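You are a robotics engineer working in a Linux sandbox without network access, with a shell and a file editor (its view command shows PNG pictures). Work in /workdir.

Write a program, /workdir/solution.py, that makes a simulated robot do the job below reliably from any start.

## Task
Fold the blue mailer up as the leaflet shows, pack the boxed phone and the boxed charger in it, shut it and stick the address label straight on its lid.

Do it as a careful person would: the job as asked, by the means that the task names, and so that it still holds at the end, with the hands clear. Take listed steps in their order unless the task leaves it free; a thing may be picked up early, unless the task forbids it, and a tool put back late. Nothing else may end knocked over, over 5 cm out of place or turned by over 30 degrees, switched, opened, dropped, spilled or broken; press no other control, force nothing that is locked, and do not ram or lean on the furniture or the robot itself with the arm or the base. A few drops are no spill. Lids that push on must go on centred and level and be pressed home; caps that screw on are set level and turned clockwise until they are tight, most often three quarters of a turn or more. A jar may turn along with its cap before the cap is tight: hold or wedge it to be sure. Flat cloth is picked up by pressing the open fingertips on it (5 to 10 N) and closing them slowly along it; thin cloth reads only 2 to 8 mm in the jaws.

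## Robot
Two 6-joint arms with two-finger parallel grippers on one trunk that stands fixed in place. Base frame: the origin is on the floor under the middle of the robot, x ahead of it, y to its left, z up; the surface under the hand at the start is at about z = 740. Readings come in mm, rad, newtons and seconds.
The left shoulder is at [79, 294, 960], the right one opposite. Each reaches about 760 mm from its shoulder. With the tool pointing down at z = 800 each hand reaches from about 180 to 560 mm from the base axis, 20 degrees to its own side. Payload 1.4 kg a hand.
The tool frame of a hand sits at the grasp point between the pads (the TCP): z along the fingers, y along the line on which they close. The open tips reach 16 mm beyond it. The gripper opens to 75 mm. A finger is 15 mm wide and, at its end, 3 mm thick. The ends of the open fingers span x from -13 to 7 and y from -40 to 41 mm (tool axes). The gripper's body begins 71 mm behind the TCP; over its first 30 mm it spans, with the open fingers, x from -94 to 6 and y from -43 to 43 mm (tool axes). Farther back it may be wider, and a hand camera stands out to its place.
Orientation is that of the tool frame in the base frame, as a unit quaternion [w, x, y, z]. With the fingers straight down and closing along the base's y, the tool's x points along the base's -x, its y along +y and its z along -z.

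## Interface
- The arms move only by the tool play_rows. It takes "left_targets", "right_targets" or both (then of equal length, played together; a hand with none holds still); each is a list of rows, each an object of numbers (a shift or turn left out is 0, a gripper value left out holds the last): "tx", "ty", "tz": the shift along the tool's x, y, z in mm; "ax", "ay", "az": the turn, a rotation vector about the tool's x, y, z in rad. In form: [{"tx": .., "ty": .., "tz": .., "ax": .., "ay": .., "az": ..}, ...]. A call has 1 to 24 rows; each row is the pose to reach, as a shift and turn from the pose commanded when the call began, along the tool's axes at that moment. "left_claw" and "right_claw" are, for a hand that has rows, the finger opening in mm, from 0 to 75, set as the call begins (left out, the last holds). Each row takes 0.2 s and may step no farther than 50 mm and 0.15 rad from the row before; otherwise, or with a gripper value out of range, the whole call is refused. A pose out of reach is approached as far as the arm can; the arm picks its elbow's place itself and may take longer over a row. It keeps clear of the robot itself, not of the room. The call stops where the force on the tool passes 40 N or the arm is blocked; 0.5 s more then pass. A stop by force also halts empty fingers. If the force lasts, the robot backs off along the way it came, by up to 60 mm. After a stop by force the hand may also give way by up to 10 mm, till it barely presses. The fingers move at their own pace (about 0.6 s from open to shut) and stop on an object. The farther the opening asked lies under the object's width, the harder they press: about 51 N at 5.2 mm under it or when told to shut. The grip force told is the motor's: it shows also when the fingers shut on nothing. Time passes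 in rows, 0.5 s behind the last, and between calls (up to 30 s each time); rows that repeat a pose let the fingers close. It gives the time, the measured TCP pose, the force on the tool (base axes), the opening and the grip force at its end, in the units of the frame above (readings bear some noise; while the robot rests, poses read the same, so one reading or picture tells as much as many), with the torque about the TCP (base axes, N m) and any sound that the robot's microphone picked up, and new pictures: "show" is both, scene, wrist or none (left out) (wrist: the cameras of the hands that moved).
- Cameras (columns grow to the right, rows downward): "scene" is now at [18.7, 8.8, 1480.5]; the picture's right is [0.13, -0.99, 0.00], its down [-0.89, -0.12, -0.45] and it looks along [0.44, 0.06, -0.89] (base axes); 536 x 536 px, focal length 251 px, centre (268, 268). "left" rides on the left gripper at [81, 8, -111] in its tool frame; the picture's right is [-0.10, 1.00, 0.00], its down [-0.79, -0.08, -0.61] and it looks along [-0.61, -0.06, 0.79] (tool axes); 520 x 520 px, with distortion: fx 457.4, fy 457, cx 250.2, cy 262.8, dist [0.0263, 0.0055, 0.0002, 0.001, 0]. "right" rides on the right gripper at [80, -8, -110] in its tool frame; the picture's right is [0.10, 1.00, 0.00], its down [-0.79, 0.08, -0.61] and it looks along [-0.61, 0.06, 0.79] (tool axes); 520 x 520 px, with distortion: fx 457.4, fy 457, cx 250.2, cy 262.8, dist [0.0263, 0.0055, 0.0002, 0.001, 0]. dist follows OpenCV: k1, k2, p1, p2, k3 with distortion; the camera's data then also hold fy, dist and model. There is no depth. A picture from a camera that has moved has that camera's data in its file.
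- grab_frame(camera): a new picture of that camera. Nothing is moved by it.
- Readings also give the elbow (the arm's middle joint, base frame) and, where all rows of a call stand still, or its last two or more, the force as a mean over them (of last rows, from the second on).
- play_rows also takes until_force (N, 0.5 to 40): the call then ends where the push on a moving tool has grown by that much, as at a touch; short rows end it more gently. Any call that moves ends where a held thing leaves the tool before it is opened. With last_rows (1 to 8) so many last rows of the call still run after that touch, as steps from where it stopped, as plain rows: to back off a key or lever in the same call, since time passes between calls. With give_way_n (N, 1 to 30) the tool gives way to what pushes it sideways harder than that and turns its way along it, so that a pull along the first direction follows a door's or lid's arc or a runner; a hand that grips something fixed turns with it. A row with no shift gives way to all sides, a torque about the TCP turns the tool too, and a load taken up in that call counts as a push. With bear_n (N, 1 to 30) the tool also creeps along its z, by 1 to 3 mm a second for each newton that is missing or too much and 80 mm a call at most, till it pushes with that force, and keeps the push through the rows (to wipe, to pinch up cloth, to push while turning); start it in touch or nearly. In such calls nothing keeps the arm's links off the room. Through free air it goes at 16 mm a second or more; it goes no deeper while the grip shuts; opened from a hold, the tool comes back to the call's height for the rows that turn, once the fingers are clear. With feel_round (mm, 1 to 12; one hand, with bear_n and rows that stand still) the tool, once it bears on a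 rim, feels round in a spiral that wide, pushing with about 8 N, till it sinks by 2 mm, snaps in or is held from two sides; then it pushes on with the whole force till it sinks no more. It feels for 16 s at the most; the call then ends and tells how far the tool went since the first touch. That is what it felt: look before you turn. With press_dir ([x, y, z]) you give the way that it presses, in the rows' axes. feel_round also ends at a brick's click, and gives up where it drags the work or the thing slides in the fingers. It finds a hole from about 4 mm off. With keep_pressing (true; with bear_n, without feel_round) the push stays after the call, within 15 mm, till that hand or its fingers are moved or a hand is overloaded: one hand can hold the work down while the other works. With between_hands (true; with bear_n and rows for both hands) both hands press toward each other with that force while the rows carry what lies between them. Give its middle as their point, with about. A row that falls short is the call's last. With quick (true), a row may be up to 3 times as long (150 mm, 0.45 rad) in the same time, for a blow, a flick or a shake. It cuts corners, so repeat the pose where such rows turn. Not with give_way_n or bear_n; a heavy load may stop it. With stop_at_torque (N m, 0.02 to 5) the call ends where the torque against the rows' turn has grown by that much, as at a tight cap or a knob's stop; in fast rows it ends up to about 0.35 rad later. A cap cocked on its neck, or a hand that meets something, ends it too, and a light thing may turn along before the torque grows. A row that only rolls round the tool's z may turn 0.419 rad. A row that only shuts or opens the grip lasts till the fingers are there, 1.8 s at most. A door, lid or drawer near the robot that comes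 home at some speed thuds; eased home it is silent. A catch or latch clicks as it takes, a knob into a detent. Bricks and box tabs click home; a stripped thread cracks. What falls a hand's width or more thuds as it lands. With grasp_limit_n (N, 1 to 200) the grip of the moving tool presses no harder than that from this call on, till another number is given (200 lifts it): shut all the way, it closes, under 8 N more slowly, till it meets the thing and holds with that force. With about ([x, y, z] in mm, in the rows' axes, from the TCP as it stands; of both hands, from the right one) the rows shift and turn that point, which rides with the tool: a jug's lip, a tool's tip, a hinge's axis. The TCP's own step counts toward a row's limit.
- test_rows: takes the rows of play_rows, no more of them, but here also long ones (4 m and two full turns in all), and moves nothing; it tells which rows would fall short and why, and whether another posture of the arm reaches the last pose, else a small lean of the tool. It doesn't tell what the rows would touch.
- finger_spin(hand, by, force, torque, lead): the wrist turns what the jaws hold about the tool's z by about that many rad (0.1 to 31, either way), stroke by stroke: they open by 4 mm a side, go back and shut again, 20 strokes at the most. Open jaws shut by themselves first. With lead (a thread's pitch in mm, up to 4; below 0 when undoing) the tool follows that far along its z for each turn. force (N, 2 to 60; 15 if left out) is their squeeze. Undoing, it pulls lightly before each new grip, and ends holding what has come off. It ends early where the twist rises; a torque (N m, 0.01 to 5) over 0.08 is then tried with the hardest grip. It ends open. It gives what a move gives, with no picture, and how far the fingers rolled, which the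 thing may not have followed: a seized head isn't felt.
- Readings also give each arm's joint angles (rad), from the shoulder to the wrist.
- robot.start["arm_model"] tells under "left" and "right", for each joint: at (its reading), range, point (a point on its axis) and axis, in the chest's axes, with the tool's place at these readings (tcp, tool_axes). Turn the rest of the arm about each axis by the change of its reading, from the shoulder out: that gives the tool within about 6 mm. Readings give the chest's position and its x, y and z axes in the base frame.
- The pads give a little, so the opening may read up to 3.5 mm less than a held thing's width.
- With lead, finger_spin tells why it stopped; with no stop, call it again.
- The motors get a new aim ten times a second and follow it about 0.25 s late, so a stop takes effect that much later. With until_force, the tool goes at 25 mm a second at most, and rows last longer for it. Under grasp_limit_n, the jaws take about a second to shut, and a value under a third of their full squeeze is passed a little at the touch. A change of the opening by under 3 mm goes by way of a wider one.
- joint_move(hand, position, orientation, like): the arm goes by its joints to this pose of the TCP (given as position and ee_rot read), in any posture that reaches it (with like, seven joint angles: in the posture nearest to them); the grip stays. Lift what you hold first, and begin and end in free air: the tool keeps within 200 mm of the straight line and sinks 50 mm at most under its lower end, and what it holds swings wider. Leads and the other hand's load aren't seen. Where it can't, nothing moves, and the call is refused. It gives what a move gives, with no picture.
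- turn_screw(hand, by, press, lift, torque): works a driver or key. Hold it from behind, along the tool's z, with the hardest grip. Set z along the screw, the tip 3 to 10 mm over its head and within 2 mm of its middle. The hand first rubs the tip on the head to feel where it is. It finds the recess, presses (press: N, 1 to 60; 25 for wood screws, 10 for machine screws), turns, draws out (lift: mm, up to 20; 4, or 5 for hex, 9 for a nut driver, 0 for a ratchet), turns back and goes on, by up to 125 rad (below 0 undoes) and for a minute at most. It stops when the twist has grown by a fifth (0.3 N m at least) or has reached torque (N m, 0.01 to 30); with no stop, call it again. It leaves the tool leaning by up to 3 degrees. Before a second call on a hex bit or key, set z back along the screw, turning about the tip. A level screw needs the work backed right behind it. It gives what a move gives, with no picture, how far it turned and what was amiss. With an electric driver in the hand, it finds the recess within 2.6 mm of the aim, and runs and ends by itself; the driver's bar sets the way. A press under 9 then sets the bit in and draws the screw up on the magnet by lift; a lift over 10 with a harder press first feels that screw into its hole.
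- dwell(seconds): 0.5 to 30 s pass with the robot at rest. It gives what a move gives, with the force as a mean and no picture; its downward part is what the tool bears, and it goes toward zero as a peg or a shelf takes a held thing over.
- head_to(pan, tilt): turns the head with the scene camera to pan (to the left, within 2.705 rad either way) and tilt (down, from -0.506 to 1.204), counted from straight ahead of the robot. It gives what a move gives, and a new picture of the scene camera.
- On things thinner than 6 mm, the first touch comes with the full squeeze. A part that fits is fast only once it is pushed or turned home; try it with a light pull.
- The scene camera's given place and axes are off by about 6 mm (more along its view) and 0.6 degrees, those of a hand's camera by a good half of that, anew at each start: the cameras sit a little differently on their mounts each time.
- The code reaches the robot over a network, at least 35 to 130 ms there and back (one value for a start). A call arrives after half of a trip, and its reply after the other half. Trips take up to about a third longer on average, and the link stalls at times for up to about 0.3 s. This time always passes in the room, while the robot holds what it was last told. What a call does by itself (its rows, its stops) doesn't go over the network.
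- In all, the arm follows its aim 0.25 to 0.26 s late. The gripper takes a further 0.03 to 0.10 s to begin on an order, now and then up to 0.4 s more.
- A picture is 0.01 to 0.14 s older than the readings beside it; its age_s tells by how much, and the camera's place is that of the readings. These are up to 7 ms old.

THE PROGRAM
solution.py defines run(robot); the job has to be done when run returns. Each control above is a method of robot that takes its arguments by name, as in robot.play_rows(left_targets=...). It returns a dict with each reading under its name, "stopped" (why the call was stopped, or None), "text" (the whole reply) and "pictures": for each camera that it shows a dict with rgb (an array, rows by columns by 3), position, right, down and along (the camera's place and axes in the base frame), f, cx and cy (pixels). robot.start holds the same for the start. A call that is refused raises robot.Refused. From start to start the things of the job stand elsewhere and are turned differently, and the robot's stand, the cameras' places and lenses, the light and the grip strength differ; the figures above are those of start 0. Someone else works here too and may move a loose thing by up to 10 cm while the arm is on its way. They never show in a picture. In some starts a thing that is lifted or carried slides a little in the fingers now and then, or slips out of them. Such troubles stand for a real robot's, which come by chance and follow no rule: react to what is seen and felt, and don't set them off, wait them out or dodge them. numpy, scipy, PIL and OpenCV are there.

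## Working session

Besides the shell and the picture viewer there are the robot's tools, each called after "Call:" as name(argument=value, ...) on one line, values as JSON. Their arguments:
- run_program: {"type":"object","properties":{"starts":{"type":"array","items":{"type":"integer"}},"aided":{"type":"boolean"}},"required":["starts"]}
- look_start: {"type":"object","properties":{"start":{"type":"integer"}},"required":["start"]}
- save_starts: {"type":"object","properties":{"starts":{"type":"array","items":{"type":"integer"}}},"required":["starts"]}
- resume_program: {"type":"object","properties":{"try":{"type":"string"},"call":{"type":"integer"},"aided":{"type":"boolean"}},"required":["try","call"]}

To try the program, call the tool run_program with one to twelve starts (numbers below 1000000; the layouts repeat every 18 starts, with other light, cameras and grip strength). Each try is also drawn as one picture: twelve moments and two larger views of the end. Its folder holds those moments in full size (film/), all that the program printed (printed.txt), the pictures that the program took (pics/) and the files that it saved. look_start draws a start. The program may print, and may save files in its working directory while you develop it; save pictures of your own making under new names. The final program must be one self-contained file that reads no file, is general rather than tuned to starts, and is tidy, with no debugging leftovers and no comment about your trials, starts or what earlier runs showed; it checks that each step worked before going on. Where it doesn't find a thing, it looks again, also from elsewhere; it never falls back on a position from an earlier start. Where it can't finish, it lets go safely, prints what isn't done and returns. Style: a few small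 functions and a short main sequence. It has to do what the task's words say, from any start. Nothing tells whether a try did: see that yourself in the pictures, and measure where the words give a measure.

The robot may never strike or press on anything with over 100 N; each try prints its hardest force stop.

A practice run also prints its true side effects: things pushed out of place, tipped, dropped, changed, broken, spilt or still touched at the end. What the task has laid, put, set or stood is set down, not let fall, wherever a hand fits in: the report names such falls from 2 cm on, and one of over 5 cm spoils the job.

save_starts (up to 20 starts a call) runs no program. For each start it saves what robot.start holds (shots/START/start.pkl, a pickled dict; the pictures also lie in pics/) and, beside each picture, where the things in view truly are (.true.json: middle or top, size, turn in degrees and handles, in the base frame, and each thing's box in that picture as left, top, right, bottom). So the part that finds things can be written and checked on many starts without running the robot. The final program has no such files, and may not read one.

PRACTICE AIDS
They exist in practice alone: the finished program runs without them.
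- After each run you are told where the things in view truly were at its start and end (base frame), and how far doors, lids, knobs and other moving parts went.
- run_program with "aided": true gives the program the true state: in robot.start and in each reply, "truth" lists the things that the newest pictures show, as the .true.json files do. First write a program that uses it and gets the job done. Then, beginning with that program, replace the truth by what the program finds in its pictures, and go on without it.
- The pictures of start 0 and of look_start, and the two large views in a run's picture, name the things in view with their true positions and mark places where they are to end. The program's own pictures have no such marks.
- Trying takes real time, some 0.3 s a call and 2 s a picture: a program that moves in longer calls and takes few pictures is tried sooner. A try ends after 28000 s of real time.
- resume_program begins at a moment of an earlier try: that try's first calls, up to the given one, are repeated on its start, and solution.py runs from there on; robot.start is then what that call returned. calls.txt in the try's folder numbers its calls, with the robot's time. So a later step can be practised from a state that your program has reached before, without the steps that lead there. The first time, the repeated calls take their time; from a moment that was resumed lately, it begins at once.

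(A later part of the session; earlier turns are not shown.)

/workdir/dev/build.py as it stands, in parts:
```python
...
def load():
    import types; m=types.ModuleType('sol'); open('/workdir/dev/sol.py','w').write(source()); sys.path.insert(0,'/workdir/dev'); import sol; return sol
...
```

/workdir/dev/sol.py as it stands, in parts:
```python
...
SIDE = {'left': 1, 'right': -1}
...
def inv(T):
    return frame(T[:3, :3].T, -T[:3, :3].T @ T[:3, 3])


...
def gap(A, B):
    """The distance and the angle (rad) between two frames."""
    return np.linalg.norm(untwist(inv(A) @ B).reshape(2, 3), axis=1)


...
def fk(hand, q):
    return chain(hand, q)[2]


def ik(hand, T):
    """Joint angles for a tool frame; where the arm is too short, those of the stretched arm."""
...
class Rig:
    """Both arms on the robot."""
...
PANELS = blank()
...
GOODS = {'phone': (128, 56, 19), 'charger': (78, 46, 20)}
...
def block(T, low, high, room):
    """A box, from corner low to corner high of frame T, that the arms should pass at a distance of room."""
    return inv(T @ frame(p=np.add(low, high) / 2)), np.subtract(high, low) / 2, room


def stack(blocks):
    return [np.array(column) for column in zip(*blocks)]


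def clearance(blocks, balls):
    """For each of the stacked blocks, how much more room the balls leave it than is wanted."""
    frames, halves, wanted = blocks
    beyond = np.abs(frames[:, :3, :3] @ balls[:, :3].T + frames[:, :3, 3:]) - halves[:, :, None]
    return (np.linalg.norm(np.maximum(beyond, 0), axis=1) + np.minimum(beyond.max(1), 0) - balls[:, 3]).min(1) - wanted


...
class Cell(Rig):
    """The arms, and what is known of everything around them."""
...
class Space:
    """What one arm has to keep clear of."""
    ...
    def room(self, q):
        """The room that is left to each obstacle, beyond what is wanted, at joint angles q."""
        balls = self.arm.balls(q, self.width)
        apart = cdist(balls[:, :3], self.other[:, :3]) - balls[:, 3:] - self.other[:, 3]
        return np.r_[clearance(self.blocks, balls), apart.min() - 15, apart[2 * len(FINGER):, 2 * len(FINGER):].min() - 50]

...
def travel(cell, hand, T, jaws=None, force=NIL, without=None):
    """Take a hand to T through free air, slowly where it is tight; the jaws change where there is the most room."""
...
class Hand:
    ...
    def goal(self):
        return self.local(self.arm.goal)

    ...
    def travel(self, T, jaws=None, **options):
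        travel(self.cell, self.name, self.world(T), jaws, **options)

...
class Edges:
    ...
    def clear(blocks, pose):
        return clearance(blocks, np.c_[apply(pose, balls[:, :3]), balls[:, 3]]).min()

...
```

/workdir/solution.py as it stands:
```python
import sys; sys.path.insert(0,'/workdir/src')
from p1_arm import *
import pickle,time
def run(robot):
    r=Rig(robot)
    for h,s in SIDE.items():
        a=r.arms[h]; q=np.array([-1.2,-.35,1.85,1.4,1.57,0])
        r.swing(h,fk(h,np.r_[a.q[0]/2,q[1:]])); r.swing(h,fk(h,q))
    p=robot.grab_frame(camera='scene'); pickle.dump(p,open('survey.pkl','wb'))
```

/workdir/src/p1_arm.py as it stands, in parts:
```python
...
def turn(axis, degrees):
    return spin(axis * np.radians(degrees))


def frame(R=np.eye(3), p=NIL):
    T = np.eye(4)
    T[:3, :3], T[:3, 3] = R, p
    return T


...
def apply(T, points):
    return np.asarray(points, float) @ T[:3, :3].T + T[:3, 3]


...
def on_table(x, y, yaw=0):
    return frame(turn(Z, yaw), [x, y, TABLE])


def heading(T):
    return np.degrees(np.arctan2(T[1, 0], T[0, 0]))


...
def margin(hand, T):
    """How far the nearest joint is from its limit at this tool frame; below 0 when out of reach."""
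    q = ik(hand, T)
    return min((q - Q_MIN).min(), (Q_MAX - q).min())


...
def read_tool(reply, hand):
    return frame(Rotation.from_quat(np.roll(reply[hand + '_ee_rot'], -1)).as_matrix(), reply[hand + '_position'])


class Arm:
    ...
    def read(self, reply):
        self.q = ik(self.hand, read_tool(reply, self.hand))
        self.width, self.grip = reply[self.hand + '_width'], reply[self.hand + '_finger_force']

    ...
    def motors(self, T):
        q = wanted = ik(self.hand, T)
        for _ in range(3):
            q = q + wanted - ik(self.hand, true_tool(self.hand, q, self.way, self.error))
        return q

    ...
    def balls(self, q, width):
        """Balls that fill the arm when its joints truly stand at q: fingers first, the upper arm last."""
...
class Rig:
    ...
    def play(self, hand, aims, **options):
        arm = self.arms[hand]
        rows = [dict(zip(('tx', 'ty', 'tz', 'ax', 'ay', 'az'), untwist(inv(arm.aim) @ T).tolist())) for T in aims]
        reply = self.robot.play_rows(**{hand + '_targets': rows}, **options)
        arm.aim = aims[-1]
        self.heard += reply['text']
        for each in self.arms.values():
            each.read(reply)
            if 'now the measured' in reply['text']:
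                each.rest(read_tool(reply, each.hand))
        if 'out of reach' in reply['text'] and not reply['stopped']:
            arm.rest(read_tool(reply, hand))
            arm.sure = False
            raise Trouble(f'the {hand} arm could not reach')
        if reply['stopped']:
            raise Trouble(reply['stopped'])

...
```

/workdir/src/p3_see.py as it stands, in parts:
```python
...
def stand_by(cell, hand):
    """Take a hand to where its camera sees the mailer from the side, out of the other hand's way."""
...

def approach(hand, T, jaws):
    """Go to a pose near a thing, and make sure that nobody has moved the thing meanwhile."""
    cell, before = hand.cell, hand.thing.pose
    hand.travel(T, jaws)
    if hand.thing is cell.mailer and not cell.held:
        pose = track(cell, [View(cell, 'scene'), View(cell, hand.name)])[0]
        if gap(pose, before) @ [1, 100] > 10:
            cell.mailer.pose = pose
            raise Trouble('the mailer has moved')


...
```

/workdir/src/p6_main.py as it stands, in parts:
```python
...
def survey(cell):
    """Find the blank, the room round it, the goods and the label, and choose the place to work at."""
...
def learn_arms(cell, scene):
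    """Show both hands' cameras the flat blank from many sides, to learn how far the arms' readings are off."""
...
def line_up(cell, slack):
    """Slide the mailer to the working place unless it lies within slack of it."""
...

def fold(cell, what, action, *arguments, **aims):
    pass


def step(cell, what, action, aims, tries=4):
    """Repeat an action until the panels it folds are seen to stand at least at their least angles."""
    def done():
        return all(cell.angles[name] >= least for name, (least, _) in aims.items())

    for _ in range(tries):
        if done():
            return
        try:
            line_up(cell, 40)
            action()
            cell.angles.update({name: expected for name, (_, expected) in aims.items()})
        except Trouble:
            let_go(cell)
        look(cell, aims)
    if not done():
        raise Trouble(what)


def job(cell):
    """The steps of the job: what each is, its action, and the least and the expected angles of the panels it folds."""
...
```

```bash
cd /workdir && cat dev/exp.py dev/build.py dev/tv.py
```

```text
import pickle, cv2, os
from ctl import *
from box import *
import geo
np.set_printoptions(precision=1,suppress=True,linewidth=220)
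AB={'front wall':'F','back wall':'B','lid':'Lid','tuck flap':'Tk','left front ear':'lfe','right front ear':'rfe','left back ear':'lbe','right back ear':'rbe','left outer wall':'lo','left wall top':'lt','left inner wall':'li','right outer wall':'ro','right wall top':'rt','right inner wall':'ri','left lid wing':'lw','right lid wing':'rw'}
KEY={'front wall':'front','back wall':'back','lid':'lid','tuck flap':'tuck',**{f'{h} {a}':(b,s) for h,s in SIDE.items() for a,b in (('front ear','front ear'),('back ear','back ear'),('outer wall','outer'),('wall top','top'),('inner wall','inner'),('lid wing','wing'))}}
FINE=[]; QUIET=[]
class Spy:
    def __init__(s,robot,n=0): s.r=robot; s.n=n; s.start=robot.start; s.Refused=robot.Refused; s.pics=[]; s.last=robot.start; s.tag=''; s.rec=[]
    def __getattr__(s,name):
        def f(**kw):
            r=getattr(s.r,name)(**kw); s.n+=1
            extra=[l for l in r['text'].split('\n') if not l.startswith(('left_','right_','chest','head','clock','taken','stops so')) and 'joints allow' not in l]
            if extra: print('   !',s.n,extra)
            for c,p in (r.get('pictures') or {}).items():
                s.pics.append((s.n,c,s.tag,p))
            s.last=r
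            return r
        return f
def truth(r): return {t['name']:t for t in r.get('truth',[])}
def angles(r):
    T=truth(r); o=' '.join(f"{a}={T['blue mailer '+n]['now']:.{int(a in FINE)}f}" for n,a in AB.items() if 'blue mailer '+n in T and a not in QUIET and abs(T['blue mailer '+n]['now'])>1.5)
    if 'blue mailer' in T: m=T['blue mailer']; o=f"M{[int(v) for v in m['centre']]} {m['yaw']+90:.0f} t{m['tilt']:.0f} "+o
    return o
class X(Rig):
    def play(s,aims,**o):
        q0={h:a.q for h,a in s.arms.items()}; a0={h:ik(h,a.aim) for h,a in s.arms.items()}
        Rig.play(s,aims,**o)
        with open('servo.pkl','ab') as f:
            for h in aims:
                a=s.arms[h]; pickle.dump(dict(h=h,n=s.robot.n,q0=q0[h],path=[a0[h]]+[ik(h,T) for T in aims[h]],q=a.q,way=a.way,wrench=a.wrench,goal=a.goal_q,F=s.reply[h+'_contact_force'],tq=s.reply[h+'_ft_torque']),f)
    def setup(s,start):
        E,s.M=pickle.load(open('/workdir/dev/cal.pkl','rb'))[start]
        for h,a in s.arms.items(): a.err=E[h]; a.goal=a.pose
    def rep(s,tag,hands=('left','right')):
        o=f'{s.robot.n:3d} {tag:10s}'
        for h in hands:
            a=s.arms[h]; p=apply(inv(s.M)@a.pose,[0,0,16]); g=apply(inv(s.M)@a.goal,[0,0,16])
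            o+=f' {h[0]} {p} e{p-g} f{s.M[:3,:3].T@a.push()} w{a.width:.0f} r{np.linalg.norm(s.reply[h+"_contact_force"]):.0f}'
        print(o,'|',angles(s.robot.last),s.check())
    def check(s):
        A=s.known(); L,R=[s.arms[h] for h in SIDE]; d=geo.dist(geo.parts('left',L.pose,L.width),geo.parts('right',R.pose,R.width))[0]
        o=[f'{d[1]}~{d[2]}:{d[0]:.0f}'] if d[0]<20 else []
        return ' '.join(o+[t for h in SIDE for t in geo.touching(h,s.arms[h].pose,s.arms[h].width,s.M,A)])
    def known(s):
        s.A=getattr(s,'A',{})
        for n,t in truth(s.robot.last).items():
            if 'now' in t and n[12:] in KEY: s.A[KEY[n[12:]]]=t['now']
        return s.A
    def go(s,left=None,right=None,fl=None,fr=None,cl=None,cr=None,tag=None,**kw):
        """poses: T, (T,f) or lists of these, in the mailer frame; fl/fr ramp over plain T's"""
        P={}
        for h,T,f in (('left',left,fl),('right',right,fr)):
            if T is None: continue
            T=T if isinstance(T,list) else [T]; six=lambda f:np.resize(np.r_[(np.array(f,float).reshape(-1,3)@s.M[:3,:3].T).ravel(),0,0,0],6)
            f0=s.arms[h].wrench; f1=six(f if f is not None else [0,0,0])
            P[h]=[(s.M@t[0],six(t[1])) if isinstance(t,tuple) else (s.M@t,f1) for i,t in enumerate(T)]
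            m=min(margin(h,t[0]) for t in P[h])
            if m<.05: print('MARGIN',tag,h,m)
        s.robot.tag=tag or ''
        s.move(P,claw={h:c for h,c in (('left',cl),('right',cr)) if c is not None},**kw)
        if tag: s.rep(tag,list(P))
    def two(s,sd,a=None,b=None,ca=None,cb=None,**kw):
        """a: poses of the hand on side sd, written as for the left; b: the other hand"""
        if sd>0: s.go(left=a,right=b,cl=ca,cr=cb,**kw)
        else: s.go(right=mirror(a),left=mirror(b),cr=ca,cl=cb,**kw)
    def snap(s,*cams,tag=''):
        s.robot.tag=tag
        for c in cams:
            r=s.robot.grab_frame(camera=c); print('    snap',s.robot.n,c,tag,angles(r))
    def keep(s,name):
        rob=s.robot; s.robot=None; s.n=rob.n; rep=s.reply; s.reply=None
        pickle.dump(s,open(f'state_{name}.pkl','wb')); s.robot=rob; s.reply=rep; print('KEEP',name,rob.n)
    @staticmethod
    def load(robot,path):
        s=pickle.load(open('/workdir/runs/'+path,'rb')); s.robot=Spy(robot,s.n); s.reply=robot.start; return s
    def sheet(s,cols=4,size=390):
        ims=[]
        for n,c,tag,p in s.robot.pics:
            im=p['rgb'][:,:,::-1]
            if c=='scene':
                from vis0 import project,cam_frame
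                u=project(p,cam_frame(p),s.M[:3,3]+[20,0,30]).astype(int); im=im[max(0,u[1]-90):u[1]+90,max(0,u[0]-90):u[0]+90]
            else: im=im[::-1,::-1]
            im=cv2.resize((255*(im/255.)**.7).astype(np.uint8),(size,size),interpolation=cv2.INTER_CUBIC if c=='scene' else cv2.INTER_AREA)
            cv2.putText(im,f'{n} {c} {tag}',(4,18),0,.6,(0,255,255),2); ims.append(im)
        while len(ims)%cols: ims.append(ims[0]*0)
        for k in range(0,len(ims),cols*3):
            part=ims[k:k+cols*3]
            cv2.imwrite(f'/workdir/v/s{k//(cols*3)}.png',np.vstack([np.hstack(part[i:i+cols]) for i in range(0,len(part),cols)]))

import sys
sys.stdout=open('log.txt','w',buffering=1)
def tip(x,h): return apply(inv(x.M)@x.arms[h].pose,[0,0,16])
def frc(x,h): return x.M[:3,:3].T@x.arms[h].push()
def one(x,h,T,f=None,c=None,**kw): x.go(**{h:T,'f'+h[0]:f,'c'+h[0]:c},**kw)
def catch(x,h,edge,inward,R,N=4):
    """tip on the table, against the edge; returns the tip's place"""
    edge,inward=np.array(edge,float),np.array(inward,float); Z=np.array([0,0,1.])
    one(x,h,at(edge-10*inward+10*Z,R),step=15,settle=1)
    one(x,h,at(edge-9*inward+1*Z,R),[0,0,-1.5],step=3,tag='down')
    z0=tip(x,h)[2]
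    one(x,h,at(edge-2*inward+z0*Z,R),2*inward-1*Z,step=3,tag='in')
    one(x,h,at(edge-2*inward+z0*Z,R),N*inward-2.*Z,step=3,tag='in')
    return tip(x,h)
def arc(hinge,out,a,r,off=0.):
    """point at angle a (deg) round a hinge, r along the panel, off on its outer side"""
    a=np.radians(a); out=np.array(out,float); Z=np.array([0,0,1.])
    return np.array(hinge,float)+r*(np.cos(a)*out+np.sin(a)*Z)+off*(np.sin(a)*out-np.cos(a)*Z)

def wr(*pairs):
    """wrench about the tip centre from (offset, force) pairs"""
    return np.r_[sum(np.array(f,float) for o,f in pairs),sum(np.cross(o,f) for o,f in pairs)]
Z=np.array([0,0,1.])
def unit(a): return np.array([np.cos(np.radians(a)),np.sin(np.radians(a)),0])
def turn(axis,a): return Rot.from_rotvec(np.array(axis,float)*np.radians(a)).as_matrix()
def side(R,d):
    """+1 if the +y finger lies toward d"""
    return np.sign(R[:,1]@d)
def pin(x,h,p,R,f=(0,0,-17),c=0,finger=0,high=60):
    p=np.array(p,float)
    one(x,h,at(p+high*Z,R,finger),c=c)
    one(x,h,at(p+8*Z,R,finger),step=15,settle=1)
    one(x,h,at(p-2*Z,R,finger),step=4)
    one(x,h,at(p,R,finger),f,tag='pin')
def unpin(x,h,*path,**kw):
    g=inv(x.M)@x.arms[h].goal
    one(x,h,g); one(x,h,[frame(p=12*Z)@g,*path],**kw)
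def pry(x,h,edge,out,yaw,top=32,N=17,L=8,sq=20):
    out=np.array(out,float); axis=np.cross(out,Z); p=np.array(edge,float)-70.5*out+3*Z
    R=lambda a:turn(axis,a)@lean(yaw); sg=side(R(0),-out)
    def F(a,l):
        j=R(a)[:,1]*sg*34
        return wr((j,[0,0,-N-l]),(-j,turn(axis,a)@[0,0,l]))
    pin(x,h,p,R(-3.5),F(0,-6),75,sg*37.5)
    one(x,h,at(p,R(-3.5),sg*34),F(0,-6),0,grasp_limit_n=sq,hold=6,tag='close')
    w=x.arms[h].width; p[:2]=apply(inv(x.M)@x.arms[h].pose,[0,sg*w/2,16])[:2]
    one(x,h,[at(p,R(a),sg*w/2) for a in (3,12)],F(12,L),step=6,tag='crack')
    w=x.arms[h].width; p[:2]=apply(inv(x.M)@x.arms[h].pose,[0,sg*w/2,16])[:2]
    one(x,h,at(p,R(top),sg*w/2),F(top,L*.8),step=6,tag='pried')
    one(x,h,at(p,R(top),sg*w/2),None,75)
    one(x,h,[at(p+12*Z+6*out,R(top),sg*37),at(p+70*Z,R(10),sg*37)],tag='off',grasp_limit_n=200)
def tilt(yaw,ax,ay): return rx(np.radians(-ay))@ry(np.radians(ax))@lean(yaw)
def locate(x):
    """update the mailer frame from truth (rounded to 1 mm / 1 deg; the yaw from the hinge points)"""
    r=x.robot.grab_frame(camera='scene'); T=truth(r); x.known(); m=T['blue mailer']
    P,Q=[(0,0)],[m['centre'][:2]]
    for n,p in (('front wall',(-51.6,0)),('back wall',(51.6,0)),('left outer wall',(0,93.2)),('right outer wall',(0,-93.2))):
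        if 'blue mailer '+n in T: P.append(p); Q.append(T['blue mailer '+n]['pivot'][:2])
    P,Q=np.array(P,float),np.array(Q,float); a=np.radians(m['yaw']+90)
    H=(P-P.mean(0)).T@(Q-Q.mean(0))
    if len(P)>3: a=np.arctan2(H[0,1]-H[1,0],H[0,0]+H[1,1])
    x.M=frame(rz(a),[*(Q.mean(0)-rz(a)[:2,:2]@P.mean(0)),740]); print('    located',x.robot.n,x.M[:2,3],round(np.degrees(a),1),angles(r))
def park(x,*hands):
    for h in hands:
        g=inv(x.M)@x.arms[h].goal; up=frame(p=max(0,110-g[2,3])*Z)@g
        one(x,h,[up,inv(x.M)@at([330,x.M[1,3]+SIDE[h]*270,890],lean(0,0,10))],step=40)
def drag(x,h,to,yaw=0):
    R=lean(90*-SIDE[h]); pin(x,h,[-10,0,3],R,(0,0,-16),75); M=frame(rz(np.radians(yaw)),[*to,740]); D=inv(x.M)@M
    f=D[:3,3]/(np.linalg.norm(D[:3,3])+3)*5.5
    one(x,h,D@at([-10,0,3],R),f+[0,0,-16],step=8,tag='drag'); unpin(x,h)

FLIP=np.diag([1.,-1,1,1])
def mirror(w):
    if w is None: return None
    if isinstance(w,list): return [mirror(t) for t in w]
    if isinstance(w,tuple): return (FLIP@w[0]@FLIP,np.resize(np.r_[w[1],0,0,0],6)*[1,-1,1,-1,1,-1])
    return FLIP@w@FLIP
HAND={1:'left',-1:'right'}
def here(x,sd,other=False):
    """the goal of the hand on side sd (or of the other), in the left convention"""
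    g=inv(x.M)@x.arms[HAND[-sd if other else sd]].goal
    return g if sd>0 else mirror(g)
def up(T,z): return frame(p=z*Z)@T
def pin2(x,sd,p,R,N=18,high=70,other=True,c=0):
    p=np.array(p,float); k='b' if other else 'a'; go=lambda w,**kw:x.two(sd,**{k:w},**kw)
    g=here(x,sd,other)
    go([up(g,max(0,high+30-g[2,3])),at(p+high*Z,R)],**{'c'+k:c},step=35)
    go(at(p+8*Z,R),step=15,settle=1)
    go([(at(p-1*Z,R),[0,0,0]),(at(p,R),[0,0,-N])],step=4,tag='pin')
def pry2(x,sd,edge,out,yaw,span=59,gape=75,top=32,N=19,O=7,L=8,sq=20,st=0,show='none'):
    out=np.array(out,float); axis=np.cross(out,Z); p=np.array(edge,float)-(gape-4.5)*out+3*Z; h=HAND[sd]
    go=lambda w,c=None,**kw:x.two(sd,w,ca=c,show=show if kw.get('tag') else 'none',**kw)
    R=lambda a:turn(axis,a)@lean(yaw)@ry(np.radians(st)); sg=side(R(0),-out)
    def F(a,l,n=N):
        j=R(a)[:,1]*sg*(span/2+2)
        return wr((j,[0,0,-n-l]),(-j,turn(axis,a)@[0,0,l]))
    def inner():
        T=inv(x.M)@x.arms[h].pose; T=T if sd>0 else mirror(T); w=x.arms[h].width
        return np.r_[apply(T,[0,sg*w/2,16])[:2],3],sg*w/2
    g=here(x,sd); T=at(p,R(-3.5),sg*gape/2)
    go([up(g,max(0,100-g[2,3])),up(T,60)],gape,step=35)
    go(up(T,7),step=15,settle=1)
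    go([(up(T,-2),[0,0,0]),(T,F(0,-O))],step=4)
    go((at(np.array(edge)-span*out+3*Z,R(-3.5),sg*span/2),F(0,-O)),span-16,grasp_limit_n=sq,hold=7,tag='close')
    p,f=inner()
    go([(at(p,R(1),f),F(0,1,N-2)),(at(p,R(14),f),F(14,L,N-4))],step=4,tag='crack')
    p,f=inner()
    if x.arms[h].width<span-10:
        go(at(p,R(14),f),gape,hold=1); go([at(p+5*Z,R(24),sg*35),at(p+70*Z,R(0),sg*37)]); return False
    go((at(p,R(top),f),F(top,L*.8,N-6)),step=6,tag='pried')
    go(at(p,R(top),f),75)
    go([at(p+12*Z+6*out,R(top),sg*37),at(p+70*Z,R(min(top,20)),sg*37)],tag='off',grasp_limit_n=200)
    return True
import sys,glob
def source(): return ''.join(open(f).read() for f in sorted(glob.glob('/workdir/src/p*.py')))
def load():
    import types; m=types.ModuleType('sol'); open('/workdir/dev/sol.py','w').write(source()); sys.path.insert(0,'/workdir/dev'); import sol; return sol
if __name__=='__main__':
    s=source()
    if len(sys.argv)>1: s+='\n\n'+'\n'.join(sys.argv[2:])+'\n'+open(f'/workdir/dev/{sys.argv[1]}.py').read()
    open('/workdir/solution.py','w').write(s)
import build,pickle,json,time,sys; S=build.load(); from sol import *
np.set_printoptions(precision=1,suppress=True,linewidth=200)
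class R:
    def __init__(s,k):
        s.start=pickle.load(open(f'/workdir/shots/{k}/start.pkl','rb')); s.k=k
    def grab_frame(s,camera):
        try: return pickle.load(open(f'/workdir/runs/076_start{s.k}/survey.pkl','rb'))
        except OSError: return s.start
S.fold_away=lambda c:None
for k in range(18):
    r=R(k); c=Cell(r); t=time.time()
    tint=[np.round(table_tint(r.start['pictures'][n]),2).tolist() for n in ('scene','left','right')]
    try: v=survey(c)
    except Trouble as e: print(k,e); continue
    T={x['name']:x for x in (lambda t:t if isinstance(t,list) else t['things'])(json.load(open(f'/workdir/shots/{k}/pics/000_scene.true.json')))}
    o=''
    for th,n in ((c.mailer,'blue mailer'),(c.goods[0],'boxed phone'),(c.goods[1],'boxed charger'),(c.label,'address label')):
        if n in T: o+=f" {n[-5:]} {th.pose[:2,3]-T[n]['centre'][:2]} {(heading(th.pose)-T[n]['yaw'])%180-90:.0f}"
    print(k,'S' if k in(1,4,6,8,9,15) else ' ',o,'| room',np.array(c.corner)-c.mailer.pose[:2,3],round(c.leaflet-c.mailer.pose[0,3]),round(c.front-c.mailer.pose[0,3]),c.place[:2,3],tint if k<4 else '',f'{time.time()-t:.1f}s')
```

```bash
cd /workdir && python3 - <<'E'
s=open('src/p6_main.py').read()
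s=s.replace('''def fold(cell, what, action, *arguments, **aims):
    pass


''','')
s=s.replace('''def step(cell, what, action, aims, tries=4):
    """Repeat an action until the panels it folds are seen to stand at least at their least angles."""
    def done():
        return all(cell.angles[name] >= least for name, (least, _) in aims.items())
''','''def step(cell, what, action, aims, tries=4):
    """Repeat an action until the panels it folds are seen to stand at least at their least angles."""
    def done():
        return all(cell.angles[name] >= least for name, (least, _) in aims.items())

    if aims is None:
        return action()
''')
s+='''

def prepare(cell):
    learn_arms(cell, survey(cell))
    look(cell)
    line_up(cell, 15)


def run(robot):
    cell = Cell(robot)
    try:
        prepare(cell)
        for what, action, aims in job(cell):
            step(cell, what, action, aims)
    except (Trouble, robot.Refused) as trouble:
        print('Not done:', trouble)
        let_go(cell)
'''
open('src/p6_main.py','w').write(s)
E
cat > dev/h.py <<'E'
# ---- dev harness (options set above: UNTIL, RESUME, TRUTH, ...)
import sys, os, pickle, time, traceback, copy
np.set_printoptions(precision=1, suppress=True, linewidth=250)
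OPT = lambda k, d=None: globals().get(k, d)
LOG = open('log.txt', 'w', buffering=1)
def log(*a): print(*a, file=LOG)
AB = {'front wall':'F','back wall':'B','lid':'Lid','tuck flap':'Tk','left front ear':'lfe','right front ear':'rfe','left back ear':'lbe','right back ear':'rbe','left outer wall':'lo','left wall top':'lt','left inner wall':'li','right outer wall':'ro','right wall top':'rt','right inner wall':'ri','left lid wing':'lw','right lid wing':'rw'}
KEY = {'front wall':'front','back wall':'back','lid':'lid','tuck flap':'tuck',**{f'{h} {a}':(b,s) for h,s in SIDE.items() for a,b in (('front ear','front ear'),('back ear','back ear'),('outer wall','outer'),('wall top','top'),('inner wall','inner'),('lid wing','wing'))}}
SHORT = {KEY[k]: v for k, v in AB.items()}
def show(A): return ' '.join(f'{SHORT[k]}={v:.0f}' for k, v in A.items() if abs(v) > 1.5)
class Spy:
    def __init__(s, robot):
        s.r, s.n, s.start, s.Refused, s.T, s.fresh, s.cell, s.clock = robot, 0, robot.start, robot.Refused, {}, {}, None, 0
        s.note(robot.start)
    def note(s, r):
        s.fresh = {t['name']: t for t in r.get('truth', [])}; s.T.update(s.fresh); s.clock = r.get('clock', s.clock)
    def __getattr__(s, name):
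        def f(**kw):
            try: r = getattr(s.r, name)(**kw)
            except s.Refused as e: s.n += 1; log('   REFUSED', s.n, name, e); raise
            s.n += 1; s.note(r); s.last = r
            extra = [l for l in r['text'].split('\n') if not l.startswith(('left_', 'right_', 'chest', 'head', 'clock', 'taken', 'stops so')) and 'joints allow' not in l]
            if extra: log('   !', s.n, extra)
            return r
        return f
    def angles(s): return {KEY[n[12:]]: t['now'] for n, t in s.T.items() if n[12:] in KEY and n.startswith('blue')}
    def pose(s):
        m = s.T.get('blue mailer')
        if not m: return None
        P, Q = [(0, 0)], [m['centre'][:2]]
        for n, p in (('front wall', (-51.6, 0)), ('back wall', (51.6, 0)), ('left outer wall', (0, 93.2)), ('right outer wall', (0, -93.2))):
            if 'blue mailer ' + n in s.fresh: P.append(p); Q.append(s.fresh['blue mailer ' + n]['pivot'][:2])
        P, Q = np.array(P, float), np.array(Q, float); a = m['yaw'] + 90; H = (P - P.mean(0)).T @ (Q - Q.mean(0))
        if len(P) > 3: a = np.degrees(np.arctan2(H[0, 1] - H[1, 0], H[0, 0] + H[1, 1]))
        return on_table(*(Q.mean(0) - turn(Z, a)[:2, :2] @ P.mean(0)), a)
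    def state(s):
        M = s.pose()
        return '' if M is None else f"M[{M[0,3]:.0f} {M[1,3]:.0f} {heading(M):.1f}]" + (f" t{s.T['blue mailer']['tilt']:.0f}" if s.T['blue mailer']['tilt'] > .5 else '') + ' ' + show(s.angles())
def caller():
    names = [f.name + ':' + str(f.lineno) for f in traceback.extract_stack() if f.name not in ('move', 'play', 'go', 'logged', '_move', 'caller', '<lambda>', 'traced') and f.filename == __file__]
    return '/'.join(n.split(':')[0] for n in names[-2:-1]) + '/' + names[-1]
_move = Rig.move
def logged(cell, hand, path, **kw):
    try: _move(cell, hand, path, **kw)
    finally:
        a = cell.arms[hand]; M = inv(cell.mailer.pose); p, g = apply(M @ a.pose, 16 * Z), apply(M @ a.goal, 16 * Z)
        log(f'{cell.robot.n:3d} {caller():28s} {hand[0]} {p} e{p-g} w{a.width:.0f} g{a.grip:.0f} r{np.linalg.norm(cell.robot.last[hand+"_contact_force"]):.0f} |', cell.robot.state())
        if OPT('FILM') and any(k in caller() for k in FILM): cell.robot.grab_frame(camera='scene'); cell.robot.grab_frame(camera=hand)
Rig.move = logged
def dump(name, data):
    with open(name, 'ab') as f: pickle.dump(data, f)
def bare(view):
    v = copy.copy(view); v.__dict__ = {k: x for k, x in view.__dict__.items() if k in ('name', 'picture', 'given', 'mount', 'q', 'way', 'camera', 'tint')}
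    return v.__dict__
def pose_err(P, M): return f'[{P[0,3]-M[0,3]:.1f} {P[1,3]-M[1,3]:.1f} {heading(P)-heading(M):.1f}]'
_track = track
def track(cell, views, doubt=()):
    t = time.process_time(); rob = cell.robot; pose, A = _track(cell, views, doubt); TA, TM = rob.angles(), rob.pose()
    dump('looks.pkl', dict(n=rob.n, views=[bare(v) for v in views], pose=cell.mailer.pose, angles=dict(cell.angles), doubt=list(doubt), TA=TA, TM=TM, T=rob.T, held=cell.held, arms={h: a.shape for h, a in cell.arms.items()}))
    if TM is None: log(f'{rob.n:3d}   TRACK', pose[:2, 3], f'{heading(pose):.1f}', show(A)); return pose, A
    log(f'{rob.n:3d}   TRACK {[v.name[0] for v in views]} err', pose_err(pose, TM), ' '.join(f'{SHORT[k]}:{A[k]:.0f}/{v:.0f}' for k, v in TA.items() if abs(A[k] - v) > 3 or k in doubt), f'({time.process_time()-t:.1f}s)')
    if OPT('TRUTH'):
        A = {**A, **TA}
        if gap(pose, TM) @ [1, 100] > 9 or TRUTH > 1: pose = TM
    return pose, A
_calibrate = calibrate
def calibrate(cell, views):
    t = time.process_time(); dump('cal.pkl', dict(views=[bare(v) for v in views], pose=cell.mailer.pose, TM=cell.robot.pose(), start=cell.robot.start))
    r = _calibrate(cell, views); TM = cell.robot.pose()
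    log('    CAL', r, TM is not None and pose_err(cell.mailer.pose, TM), f'({time.process_time()-t:.1f}s)'); return r
def keep(cell, k, what):
    rob = cell.robot; cell.robot = None
    dump('states.pkl', dict(k=k, what=what, n=rob.n, cell=pickle.dumps(cell.__dict__ | dict(arms={h: a.__dict__ for h, a in cell.arms.items()}, mailer=cell.mailer.__dict__, label=cell.label.__dict__, goods=[g.__dict__ for g in cell.goods])), T=rob.T, start=rob.start if k == 0 or OPT('RESUME') else None))
    cell.robot = rob
def records(path):
    with open(path, 'rb') as f:
        while f.peek(1): yield pickle.load(f)
def restore(rob):
    all_ = list(records(f'/workdir/runs/{RESUME[0]}/states.pkl')); st = [s for s in all_ if s['n'] == RESUME[1]][-1]
    rob.start, rob.n, rob.T = all_[0]['start'], st['n'], st['T']; cell = Cell(rob); d = pickle.loads(st['cell'])
    for h, a in d.pop('arms').items(): cell.arms[h].__dict__.update(a)
    for t, x in zip([cell.mailer, cell.label, *cell.goods], [d.pop('mailer'), d.pop('label'), *d.pop('goods')]): t.__dict__.update(x)
    cell.__dict__.update(d); return cell, st['k']
class Enough(Exception): pass
_let_go = let_go
def let_go(cell):
    log('   TROUBLE', repr(sys.exc_info()[1])); _let_go(cell)
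def run(robot):
    rob = Spy(robot); t0 = time.time(); what = 'prepare'
    cell, first = restore(rob) if OPT('RESUME') else (Cell(rob), -1)
    try:
        if first < 0: prepare(cell)
        for k, (what, action, aims) in enumerate(job(cell)):
            if k < first: continue
            keep(cell, k, what); log(f'=== {k} {what} (call {rob.n}, clock {rob.clock:.0f}, real {time.time()-t0:.0f}, cpu {time.process_time():.0f})', rob.state())
            if k == OPT('UNTIL'): raise Enough
            step(cell, what, action, aims)
        what = 'END'
    except Enough: pass
    except Exception as e:
        log(traceback.format_exc()); what += ' FAILED ' + repr(e)
    log('=== stop', what, rob.state()); print(what, rob.n, rob.state())
E
cat > dev/dry.py <<'E'
"""offline dry run of the opening with a perfect robot (no pictures but the start's)"""
import build,pickle,json,time,sys; S=build.load(); from sol import *
np.set_printoptions(precision=1,suppress=True,linewidth=200)
class Fake:
    class Refused(Exception): pass
    def __init__(s,k):
        s.start=pickle.load(open(f'/workdir/shots/{k}/start.pkl','rb')); s.k=k; s.T={h:read_tool(s.start,h) for h in SIDE}; s.w=dict.fromkeys(SIDE,75); s.n=s.rows=0
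    def reply(s):
        r=dict(text='heard: click',stopped=None); s.n+=1
        for h in SIDE:
            a=s.cell.arms[h]; T=fk(h,a.goal_q) if s.soft else s.T[h]
            r.update({h+'_position':T[:3,3],h+'_ee_rot':np.roll(Rotation.from_matrix(T[:3,:3]).as_quat(),1),h+'_width':s.w[h],h+'_finger_force':18})
        return r
    def joint_move(s,hand,position,orientation):
        s.T[hand]=frame(Rotation.from_quat(np.roll(orientation,-1)).as_matrix(),position); s.soft=False; return s.reply()
    def play_rows(s,**kw):
        s.soft=True
        for h in SIDE:
            s.w[h]=kw.get(h+'_claw',s.w[h]); s.rows+=len(kw.get(h+'_targets',[]))
        return s.reply()
    def grab_frame(s,camera):
        try: return pickle.load(open(f'/workdir/runs/076_start{s.k}/survey.pkl','rb'))
        except OSError: return s.start
import traceback
NAMES=['table','plate','pole','wallL','wallR','leaflet','feeder','phone','charger']+list(PANELS)+['other','otherbody']
_move=Rig.move; BAD={}
def move(cell,hand,path,**kw):
    fr=[f for f in traceback.extract_stack() if f.name not in('move','go','<lambda>','<module>')]; trav=fr[-1].name=='travel'
    who=[f for f in fr if f.name not in('travel','press','lift','follow','approach')][-1]; key=f'{who.name}:{who.lineno} {hand[0]}'+(' T' if trav else '')
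    sp=Space(cell,hand,kw.get('jaws') or cell.arms[hand].width)
    for T,_ in path:
        m=margin(hand,T); r=sp.room(ik(hand,T)); b=BAD.setdefault(key,{})
        if m<.05: b['reach']=min(b.get('reach',9),round(m,2))
        for n,v,lim in zip(NAMES,r,[-18,-8,-10,-8,-8,-8,-8]+[-9 if trav else -99]*19+[-15,-25]):
            if v<lim: b[n]=min(b.get(n,9),round(v))
    _move(cell,hand,path,**kw)
Rig.move=move
def look(cell,doubt=()):
    free=[hand for hand in SIDE if not cell.held or hand!=cell.held[0]]
    for hand in sorted(free,key=lambda hand:cell.arms[hand].goal[2,3]): stand_by(cell,hand)
S.look=look; S.calibrate=lambda c,v:None; S.approach=lambda h,T,j:h.travel(T,j); S.find_closely=lambda *a:0
class V:
    def __init__(s,*a): pass
for k in map(int,sys.argv[1:]):
    r=Fake(k); c=r.cell=Cell(r); t=time.time(); BAD.clear(); S.View=View
    scene=survey(c); print('start',k,c.mailer.pose[:2,3],round(heading(c.mailer.pose)),'->',c.place[:2,3]); S.View=V
    try:
        learn_arms(c,scene); line_up(c,15); print('prepared',r.n,r.rows,f'{time.time()-t:.0f}s')
        for what,action,aims in job(c):
            if what.startswith('pack'): 
                mv=Rig.play
                def play(cell,hand,a,**o):
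                    if o.get('right_claw')==0 and o.get('grasp_limit_n')==28: o['right_claw']=GOODS[what.split()[-1]][1]
                    mv(cell,hand,a,**o)
                Rig.play=play; action(); Rig.play=mv
            else:
                action()
                if aims: c.angles.update({n:e for n,(_,e) in aims.items()}); look(c)
    except Trouble as e: print('TROUBLE',e,traceback.format_exc().splitlines()[-8:-3:2])
    print('calls',r.n,'rows',r.rows,f'{time.time()-t:.0f}s')
    for key,b in BAD.items():
        if b: print('  ',key,b)
E
cd dev && timeout 500 python3 dry.py 4 8
```

```text
start 4 [449.1  -8.2] -16 -> [399.1  20. ]
prepared 62 606 7s
TROUBLE a pose lies beyond the left arm ["    hand.travel(shift(T, 40 + 2 * (85 - cell.angles['back']), 2), 0)", '  File "/workdir/dev/sol.py", line 469, in travel', '    ~~~~~~^^^^^^^^^^^^^^^^^^^^^^^^^^^^^^^^^^^^^^^^^^^^^^^^^^^^^^']
calls 161 rows 1366 13s
   stand_by:758 l T {'tuck': -21}
   raise_back:956 l T {'table': -22}
start 8 [456.2 102.6] 19 -> [406.2  90. ]
prepared 42 483 6s
TROUBLE a pose lies beyond the left arm ['                               for T, push in pairs], **options)', '  File "/workdir/dev/dry.py", line 36, in move', '    ~~~~~^^^^^^^^^^^^^^^^^^^^^']
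calls 62 rows 624 8s
   learn_arms:1416 r T {'wallR': -19}
   raise_back:956 l T {'table': -22}
   raise_back:960 l {'reach': np.float64(-0.16)}
```

```bash
cd /workdir/dev && cat > grid.py <<'E'
"""margins of all steps over working places"""
import sys; args=sys.argv[1:]; sys.argv=sys.argv[:1]
from dry import *
import dry
REC=[]
def move(cell,hand,path,**kw):
    fr=[f for f in traceback.extract_stack() if f.name not in('move','go','<lambda>','<module>')]
    who=[f for f in fr if f.name not in('travel','press','lift','follow','approach')][-1]
    a=cell.arms[hand]
    for T,_ in path: REC.append((f'{who.name}:{who.lineno}',hand,inv(cell.mailer.pose)@T,kw.get('jaws') or a.width))
    a.goal=path[-1][0]; a.q=a.motors(a.goal)
    if kw.get('jaws') is not None: a.width=max(kw['jaws'],8) if kw['jaws']!=43 else 56
    cell.heard='click'
Rig.move=move
S.travel=lambda cell,hand,T,jaws=None,**k: move(cell,hand,[(T,0)],jaws=jaws)
S.stand_by=lambda *a:None; S.look=lambda *a:None
r=Fake(4); c=r.cell=Cell(r); S.View=View; survey(c); c.mailer.pose=on_table(376,36); c.place=c.mailer.pose
for what,action,aims in job(c):
    if aims: action(); c.angles.update({n:e for n,(_,e) in aims.items()})
plate=stack([block(np.eye(4),[-77,-405,873],[150,405,893],0),block(np.eye(4),[-50,-50,873],[50,50,1500],0)])
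if __name__=='__main__':
  yaw=float(args[0]) if args else 0
  for x in (300,320,340,360,380,400,420):
    for y in (-30,0,30,60,90,120,150):
        M=on_table(x,y,yaw); bad={}
        for key,h,T,w in REC:
            m=margin(h,M@T); cl=clearance(plate,c.arms[h].balls(ik(h,M@T),w))
            if m<.03: q=ik(h,M@T); k=key.split(':')[0]+' '+h[0]+str(int(np.argmin(np.minimum(q-Q_MIN,Q_MAX-q)))); bad[k]=min(bad.get(k,9),round(float(m),2))
            for n,v,l in zip(('plate','pole'),cl,(5,30)):
                if v<l: k=key.split(':')[0]+' '+h[0]+' '+n; bad[k]=min(bad.get(k,99),round(v))
        print(x,y,bad)
E
timeout 500 python3 grid.py
```

```text
300 -30 {'raise_back r plate': 2, 'fold_front l plate': -8, 'hold r plate': -18, 'fold_back_ear l plate': -9, 'fold_front_ear l plate': -14, 'release r plate': -8, 'hold l plate': -18, 'fold_back_ear r plate': -9, 'fold_front_ear r plate': -14, 'fold_side r plate': -28, 'seat_wall r plate': -12, 'release l plate': -8, 'fold_side l plate': -28, 'seat_wall l plate': -12, 'fold_tuck r3': -0.18, 'shut_lid r plate': -19, 'shut_lid r pole': 7}
300 0 {'raise_back r plate': 2, 'fold_front l plate': -8, 'hold r plate': -18, 'fold_back_ear l plate': -9, 'fold_front_ear l plate': -14, 'release r plate': -8, 'hold l plate': -18, 'fold_back_ear r plate': -9, 'fold_front_ear r plate': -14, 'fold_side r plate': -28, 'seat_wall r plate': -12, 'release l plate': -8, 'fold_side l plate': -28, 'seat_wall l plate': -12, 'fold_tuck r3': -0.09, 'shut_lid r plate': -19, 'shut_lid r pole': 4}
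300 30 {'raise_back r plate': 2, 'fold_front l plate': -8, 'hold r plate': -18, 'fold_back_ear l plate': -9, 'fold_front_ear l plate': -14, 'release r plate': -8, 'hold l plate': -18, 'fold_back_ear r plate': -9, 'fold_front_ear r plate': -14, 'fold_side r plate': -28, 'seat_wall r plate': -12, 'release l plate': -8, 'fold_side l plate': -28, 'seat_wall l plate': -12, 'fold_tuck r3': -0.01, 'shut_lid r plate': -19, 'shut_lid r pole': 1}
300 60 {'raise_back r plate': 2, 'fold_front l plate': -8, 'hold r plate': -18, 'fold_back_ear l plate': -9, 'fold_front_ear l plate': -14, 'release r plate': -8, 'hold l plate': -18, 'fold_back_ear r plate': -9, 'fold_front_ear r plate': -14, 'fold_side r plate': -28, 'seat_wall r plate': -12, 'release l plate': -8, 'fold_side l plate': -28, 'seat_wall l plate': -12, 'shut_lid r pole': -1, 'shut_lid r plate': -19}
300 90 {'raise_back r plate': 2, 'fold_front l plate': -8, 'hold r plate': -18, 'fold_back_ear l plate': -9, 'fold_front_ear l plate': -14, 'release r plate': -8, 'hold l plate': -18, 'fold_back_ear r plate': -9, 'fold_front_ear r plate': -14, 'fold_side r plate': -28, 'seat_wall r plate': -12, 'release l plate': -8, 'fold_side l plate': -28, 'seat_wall l plate': -12, 'shut_lid r pole': -2, 'shut_lid r plate': -19}
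300 120 {'raise_back r plate': 2, 'fold_front l plate': -8, 'hold r plate': -18, 'fold_back_ear l plate': -9, 'fold_front_ear l plate': -14, 'release r plate': -8, 'hold l plate': -18, 'fold_back_ear r plate': -9, 'fold_front_ear r plate': -14, 'fold_side r plate': -28, 'seat_wall r plate': -12, 'release l plate': -8, 'fold_side l plate': -28, 'seat_wall l plate': -12, 'shut_lid r pole': -5, 'shut_lid r plate': -19}
300 150 {'raise_back r plate': 2, 'fold_front l plate': -8, 'hold r plate': -18, 'fold_back_ear l plate': -9, 'fold_front_ear l plate': -14, 'release r plate': -8, 'hold l plate': -18, 'fold_back_ear r plate': -9, 'fold_front_ear r plate': -14, 'fold_side r plate': -28, 'seat_wall r plate': -12, 'release l plate': -8, 'fold_side l plate': -28, 'seat_wall l plate': -12, 'fold_wing l5': -0.05, 'shut_lid r pole': -5, 'shut_lid r plate': -19}
320 -30 {'fold_front_ear l plate': -5, 'fold_front_ear r plate': -5, 'fold_side r plate': -8, 'seat_wall r plate': -12, 'fold_side l plate': -8, 'seat_wall l plate': -12, 'hold r plate': -11, 'release r plate': -5, 'hold l plate': -11, 'release l plate': -5, 'fold_tuck r3': -0.12, 'shut_lid r plate': -14, 'shut_lid r pole': 22}
320 0 {'fold_front_ear l plate': -5, 'fold_front_ear r plate': -5, 'fold_side r plate': -8, 'seat_wall r plate': -12, 'fold_side l plate': -8, 'seat_wall l plate': -12, 'hold r plate': -11, 'release r plate': -5, 'hold l plate': -11, 'release l plate': -5, 'fold_tuck r3': -0.05, 'shut_lid r plate': -14, 'shut_lid r pole': 18}
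320 30 {'fold_front_ear l plate': -5, 'fold_front_ear r plate': -5, 'fold_side r plate': -8, 'seat_wall r plate': -12, 'fold_side l plate': -8, 'seat_wall l plate': -12, 'hold r plate': -11, 'release r plate': -5, 'hold l plate': -11, 'release l plate': -5, 'fold_tuck r3': 0.02, 'shut_lid r pole': 14, 'shut_lid r plate': -14}
320 60 {'fold_front_ear l plate': -5, 'fold_front_ear r plate': -5, 'fold_side r plate': -8, 'seat_wall r plate': -12, 'fold_side l plate': -8, 'seat_wall l plate': -12, 'hold r plate': -11, 'release r plate': -5, 'hold l plate': -11, 'release l plate': -5, 'shut_lid r pole': 10, 'shut_lid r plate': -14}
320 90 {'fold_front_ear l plate': -5, 'fold_front_ear r plate': -5, 'fold_side r plate': -8, 'seat_wall r plate': -12, 'fold_side l plate': -8, 'seat_wall l plate': -12, 'hold r plate': -11, 'release r plate': -5, 'hold l plate': -11, 'release l plate': -5, 'shut_lid r pole': 9, 'shut_lid r plate': -14}
320 120 {'fold_front_ear l plate': -5, 'fold_front_ear r plate': -5, 'fold_side r plate': -8, 'seat_wall r plate': -12, 'fold_side l plate': -8, 'seat_wall l plate': -12, 'hold r plate': -11, 'release r plate': -5, 'hold l plate': -11, 'release l plate': -5, 'shut_lid r pole': 6, 'shut_lid r plate': -14}
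320 150 {'fold_front_ear l plate': -5, 'fold_front_ear r plate': -5, 'fold_side r plate': -8, 'seat_wall r plate': -12, 'fold_side l plate': -8, 'seat_wall l plate': -12, 'hold r plate': -11, 'fold_wing l5': -0.02, 'release r plate': -5, 'hold l plate': -11, 'release l plate': -5, 'shut_lid r pole': 4, 'shut_lid r plate': -14}
340 -30 {'seat_wall r plate': -4, 'seat_wall l plate': -4, 'fold_tuck r3': -0.06, 'shut_lid r plate': -3}
340 0 {'seat_wall r plate': -4, 'seat_wall l plate': -4, 'fold_tuck r3': -0.0, 'shut_lid r plate': -3}
340 30 {'seat_wall r plate': -4, 'seat_wall l plate': -4, 'shut_lid r plate': -3, 'shut_lid r pole': 27}
340 60 {'seat_wall r plate': -4, 'seat_wall l plate': -4, 'shut_lid r plate': -3, 'shut_lid r pole': 22}
340 90 {'seat_wall r plate': -4, 'seat_wall l plate': -4, 'shut_lid r plate': -3, 'shut_lid r pole': 19}
340 120 {'seat_wall r plate': -4, 'seat_wall l plate': -4, 'shut_lid r pole': 17, 'shut_lid r plate': -3}
340 150 {'right_back_wall r2': -0.16, 'seat_wall r plate': -4, 'seat_wall l plate': -4, 'fold_wing l5': -0.0, 'shut_lid r2': -0.16, 'shut_lid r pole': 13, 'shut_lid r plate': -3}
360 -30 {'fold_tuck r3': -0.01, 'shut_lid r plate': 0}
360 0 {'shut_lid r plate': 0}
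360 30 {'shut_lid r plate': 0}
360 60 {'shut_lid r plate': 0}
360 90 {'right_back_wall r2': -0.05, 'shut_lid r plate': 0, 'shut_lid r pole': 29}
360 120 {'right_back_wall r2': -0.16, 'shut_lid r plate': 0, 'shut_lid r pole': 27}
360 150 {'right_back_wall r2': -0.16, 'fold_wing l5': 0.02, 'shut_lid r2': -0.16, 'shut_lid r plate': 0, 'shut_lid r pole': 23}
380 -30 {'pry_front l3': -0.01, 'right_back_wall l2': 0.0}
380 0 {}
380 30 {'right_back_wall r2': 0.0}
380 60 {'right_back_wall r2': -0.16}
380 90 {'right_back_wall r2': -0.16}
380 120 {'right_back_wall r2': -0.16, 'shut_lid r2': -0.16}
380 150 {'fold_back_ear l3': -0.09, 'right_back_wall r2': -0.16, 'fold_wing l3': -0.03, 'shut_lid r2': -0.16}
400 -30 {'pry_front l3': -0.15, 'right_back_wall l2': -0.16, 'right_back_wall r2': -0.16}
400 0 {'pry_front l3': -0.01, 'right_back_wall l2': -0.16, 'right_back_wall r2': -0.16}
400 30 {'right_back_wall l2': -0.16, 'right_back_wall r2': -0.16}
400 60 {'right_back_wall l2': -0.16, 'right_back_wall r2': -0.16}
400 90 {'fold_back_ear l3': -0.03, 'right_back_wall l2': -0.07, 'right_back_wall r2': -0.16, 'shut_lid r2': -0.16}
400 120 {'raise_back l2': -0.16, 'fold_back l2': -0.16, 'fold_back_ear l3': -0.21, 'right_back_wall l2': -0.05, 'right_back_wall r2': -0.16, 'fold_wing l3': 0.02, 'shut_lid r2': -0.16}
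400 150 {'raise_back l2': -0.16, 'fold_back l2': -0.16, 'fold_back l3': -0.03, 'fold_back_ear l3': -0.25, 'right_back_wall l2': -0.16, 'fold_back_ear r2': -0.07, 'right_back_wall r2': -0.16, 'fold_wing l3': -0.11, 'shut_lid r2': -0.16}
420 -30 {'pry_front l3': -0.35, 'raise_back l2': -0.16, 'fold_front l2': -0.16, 'fold_back l2': -0.16, 'fold_back_ear l2': -0.16, 'right_back_wall l2': -0.16, 'fold_back_ear r2': -0.16, 'right_back_wall r2': -0.16}
420 0 {'pry_front l3': -0.15, 'raise_back l2': -0.16, 'fold_back l2': -0.16, 'fold_back_ear l2': -0.16, 'right_back_wall l2': -0.16, 'fold_back_ear r2': -0.16, 'right_back_wall r2': -0.16}
420 30 {'pry_front l3': -0.03, 'raise_back l2': -0.16, 'fold_back l2': -0.16, 'fold_back_ear l2': -0.16, 'right_back_wall l2': -0.16, 'fold_back_ear r2': -0.16, 'right_back_wall r2': -0.16}
420 60 {'raise_back l2': -0.16, 'fold_back l2': -0.16, 'fold_back_ear l2': -0.16, 'right_back_wall l2': -0.16, 'fold_back_ear r2': -0.16, 'right_back_wall r2': -0.16}
420 90 {'raise_back l2': -0.16, 'fold_back l2': -0.16, 'fold_back_ear l3': -0.17, 'fold_back_ear l2': -0.16, 'right_back_wall l2': -0.16, 'fold_back_ear r2': -0.16, 'right_back_wall r2': -0.16, 'shut_lid r2': -0.16}
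420 120 {'raise_back l2': -0.16, 'fold_back l2': -0.16, 'fold_back l3': -0.19, 'fold_back_ear l3': -0.21, 'fold_back_ear l2': -0.16, 'right_back_wall l2': -0.16, 'fold_back_ear r2': -0.16, 'right_back_wall r2': -0.16, 'fold_wing l3': -0.09, 'shut_lid r2': -0.16}
420 150 {'raise_back l2': -0.16, 'raise_back r2': -0.16, 'raise_back l3': 0.01, 'fold_back l2': -0.16, 'fold_back l3': -0.24, 'fold_back_ear l3': -0.25, 'right_back_wall l2': -0.16, 'fold_back_ear r2': -0.16, 'right_back_wall r2': -0.16, 'fold_wing l3': -0.29, 'fold_tuck r2': -0.16, 'shut_lid r2': -0.16}
```

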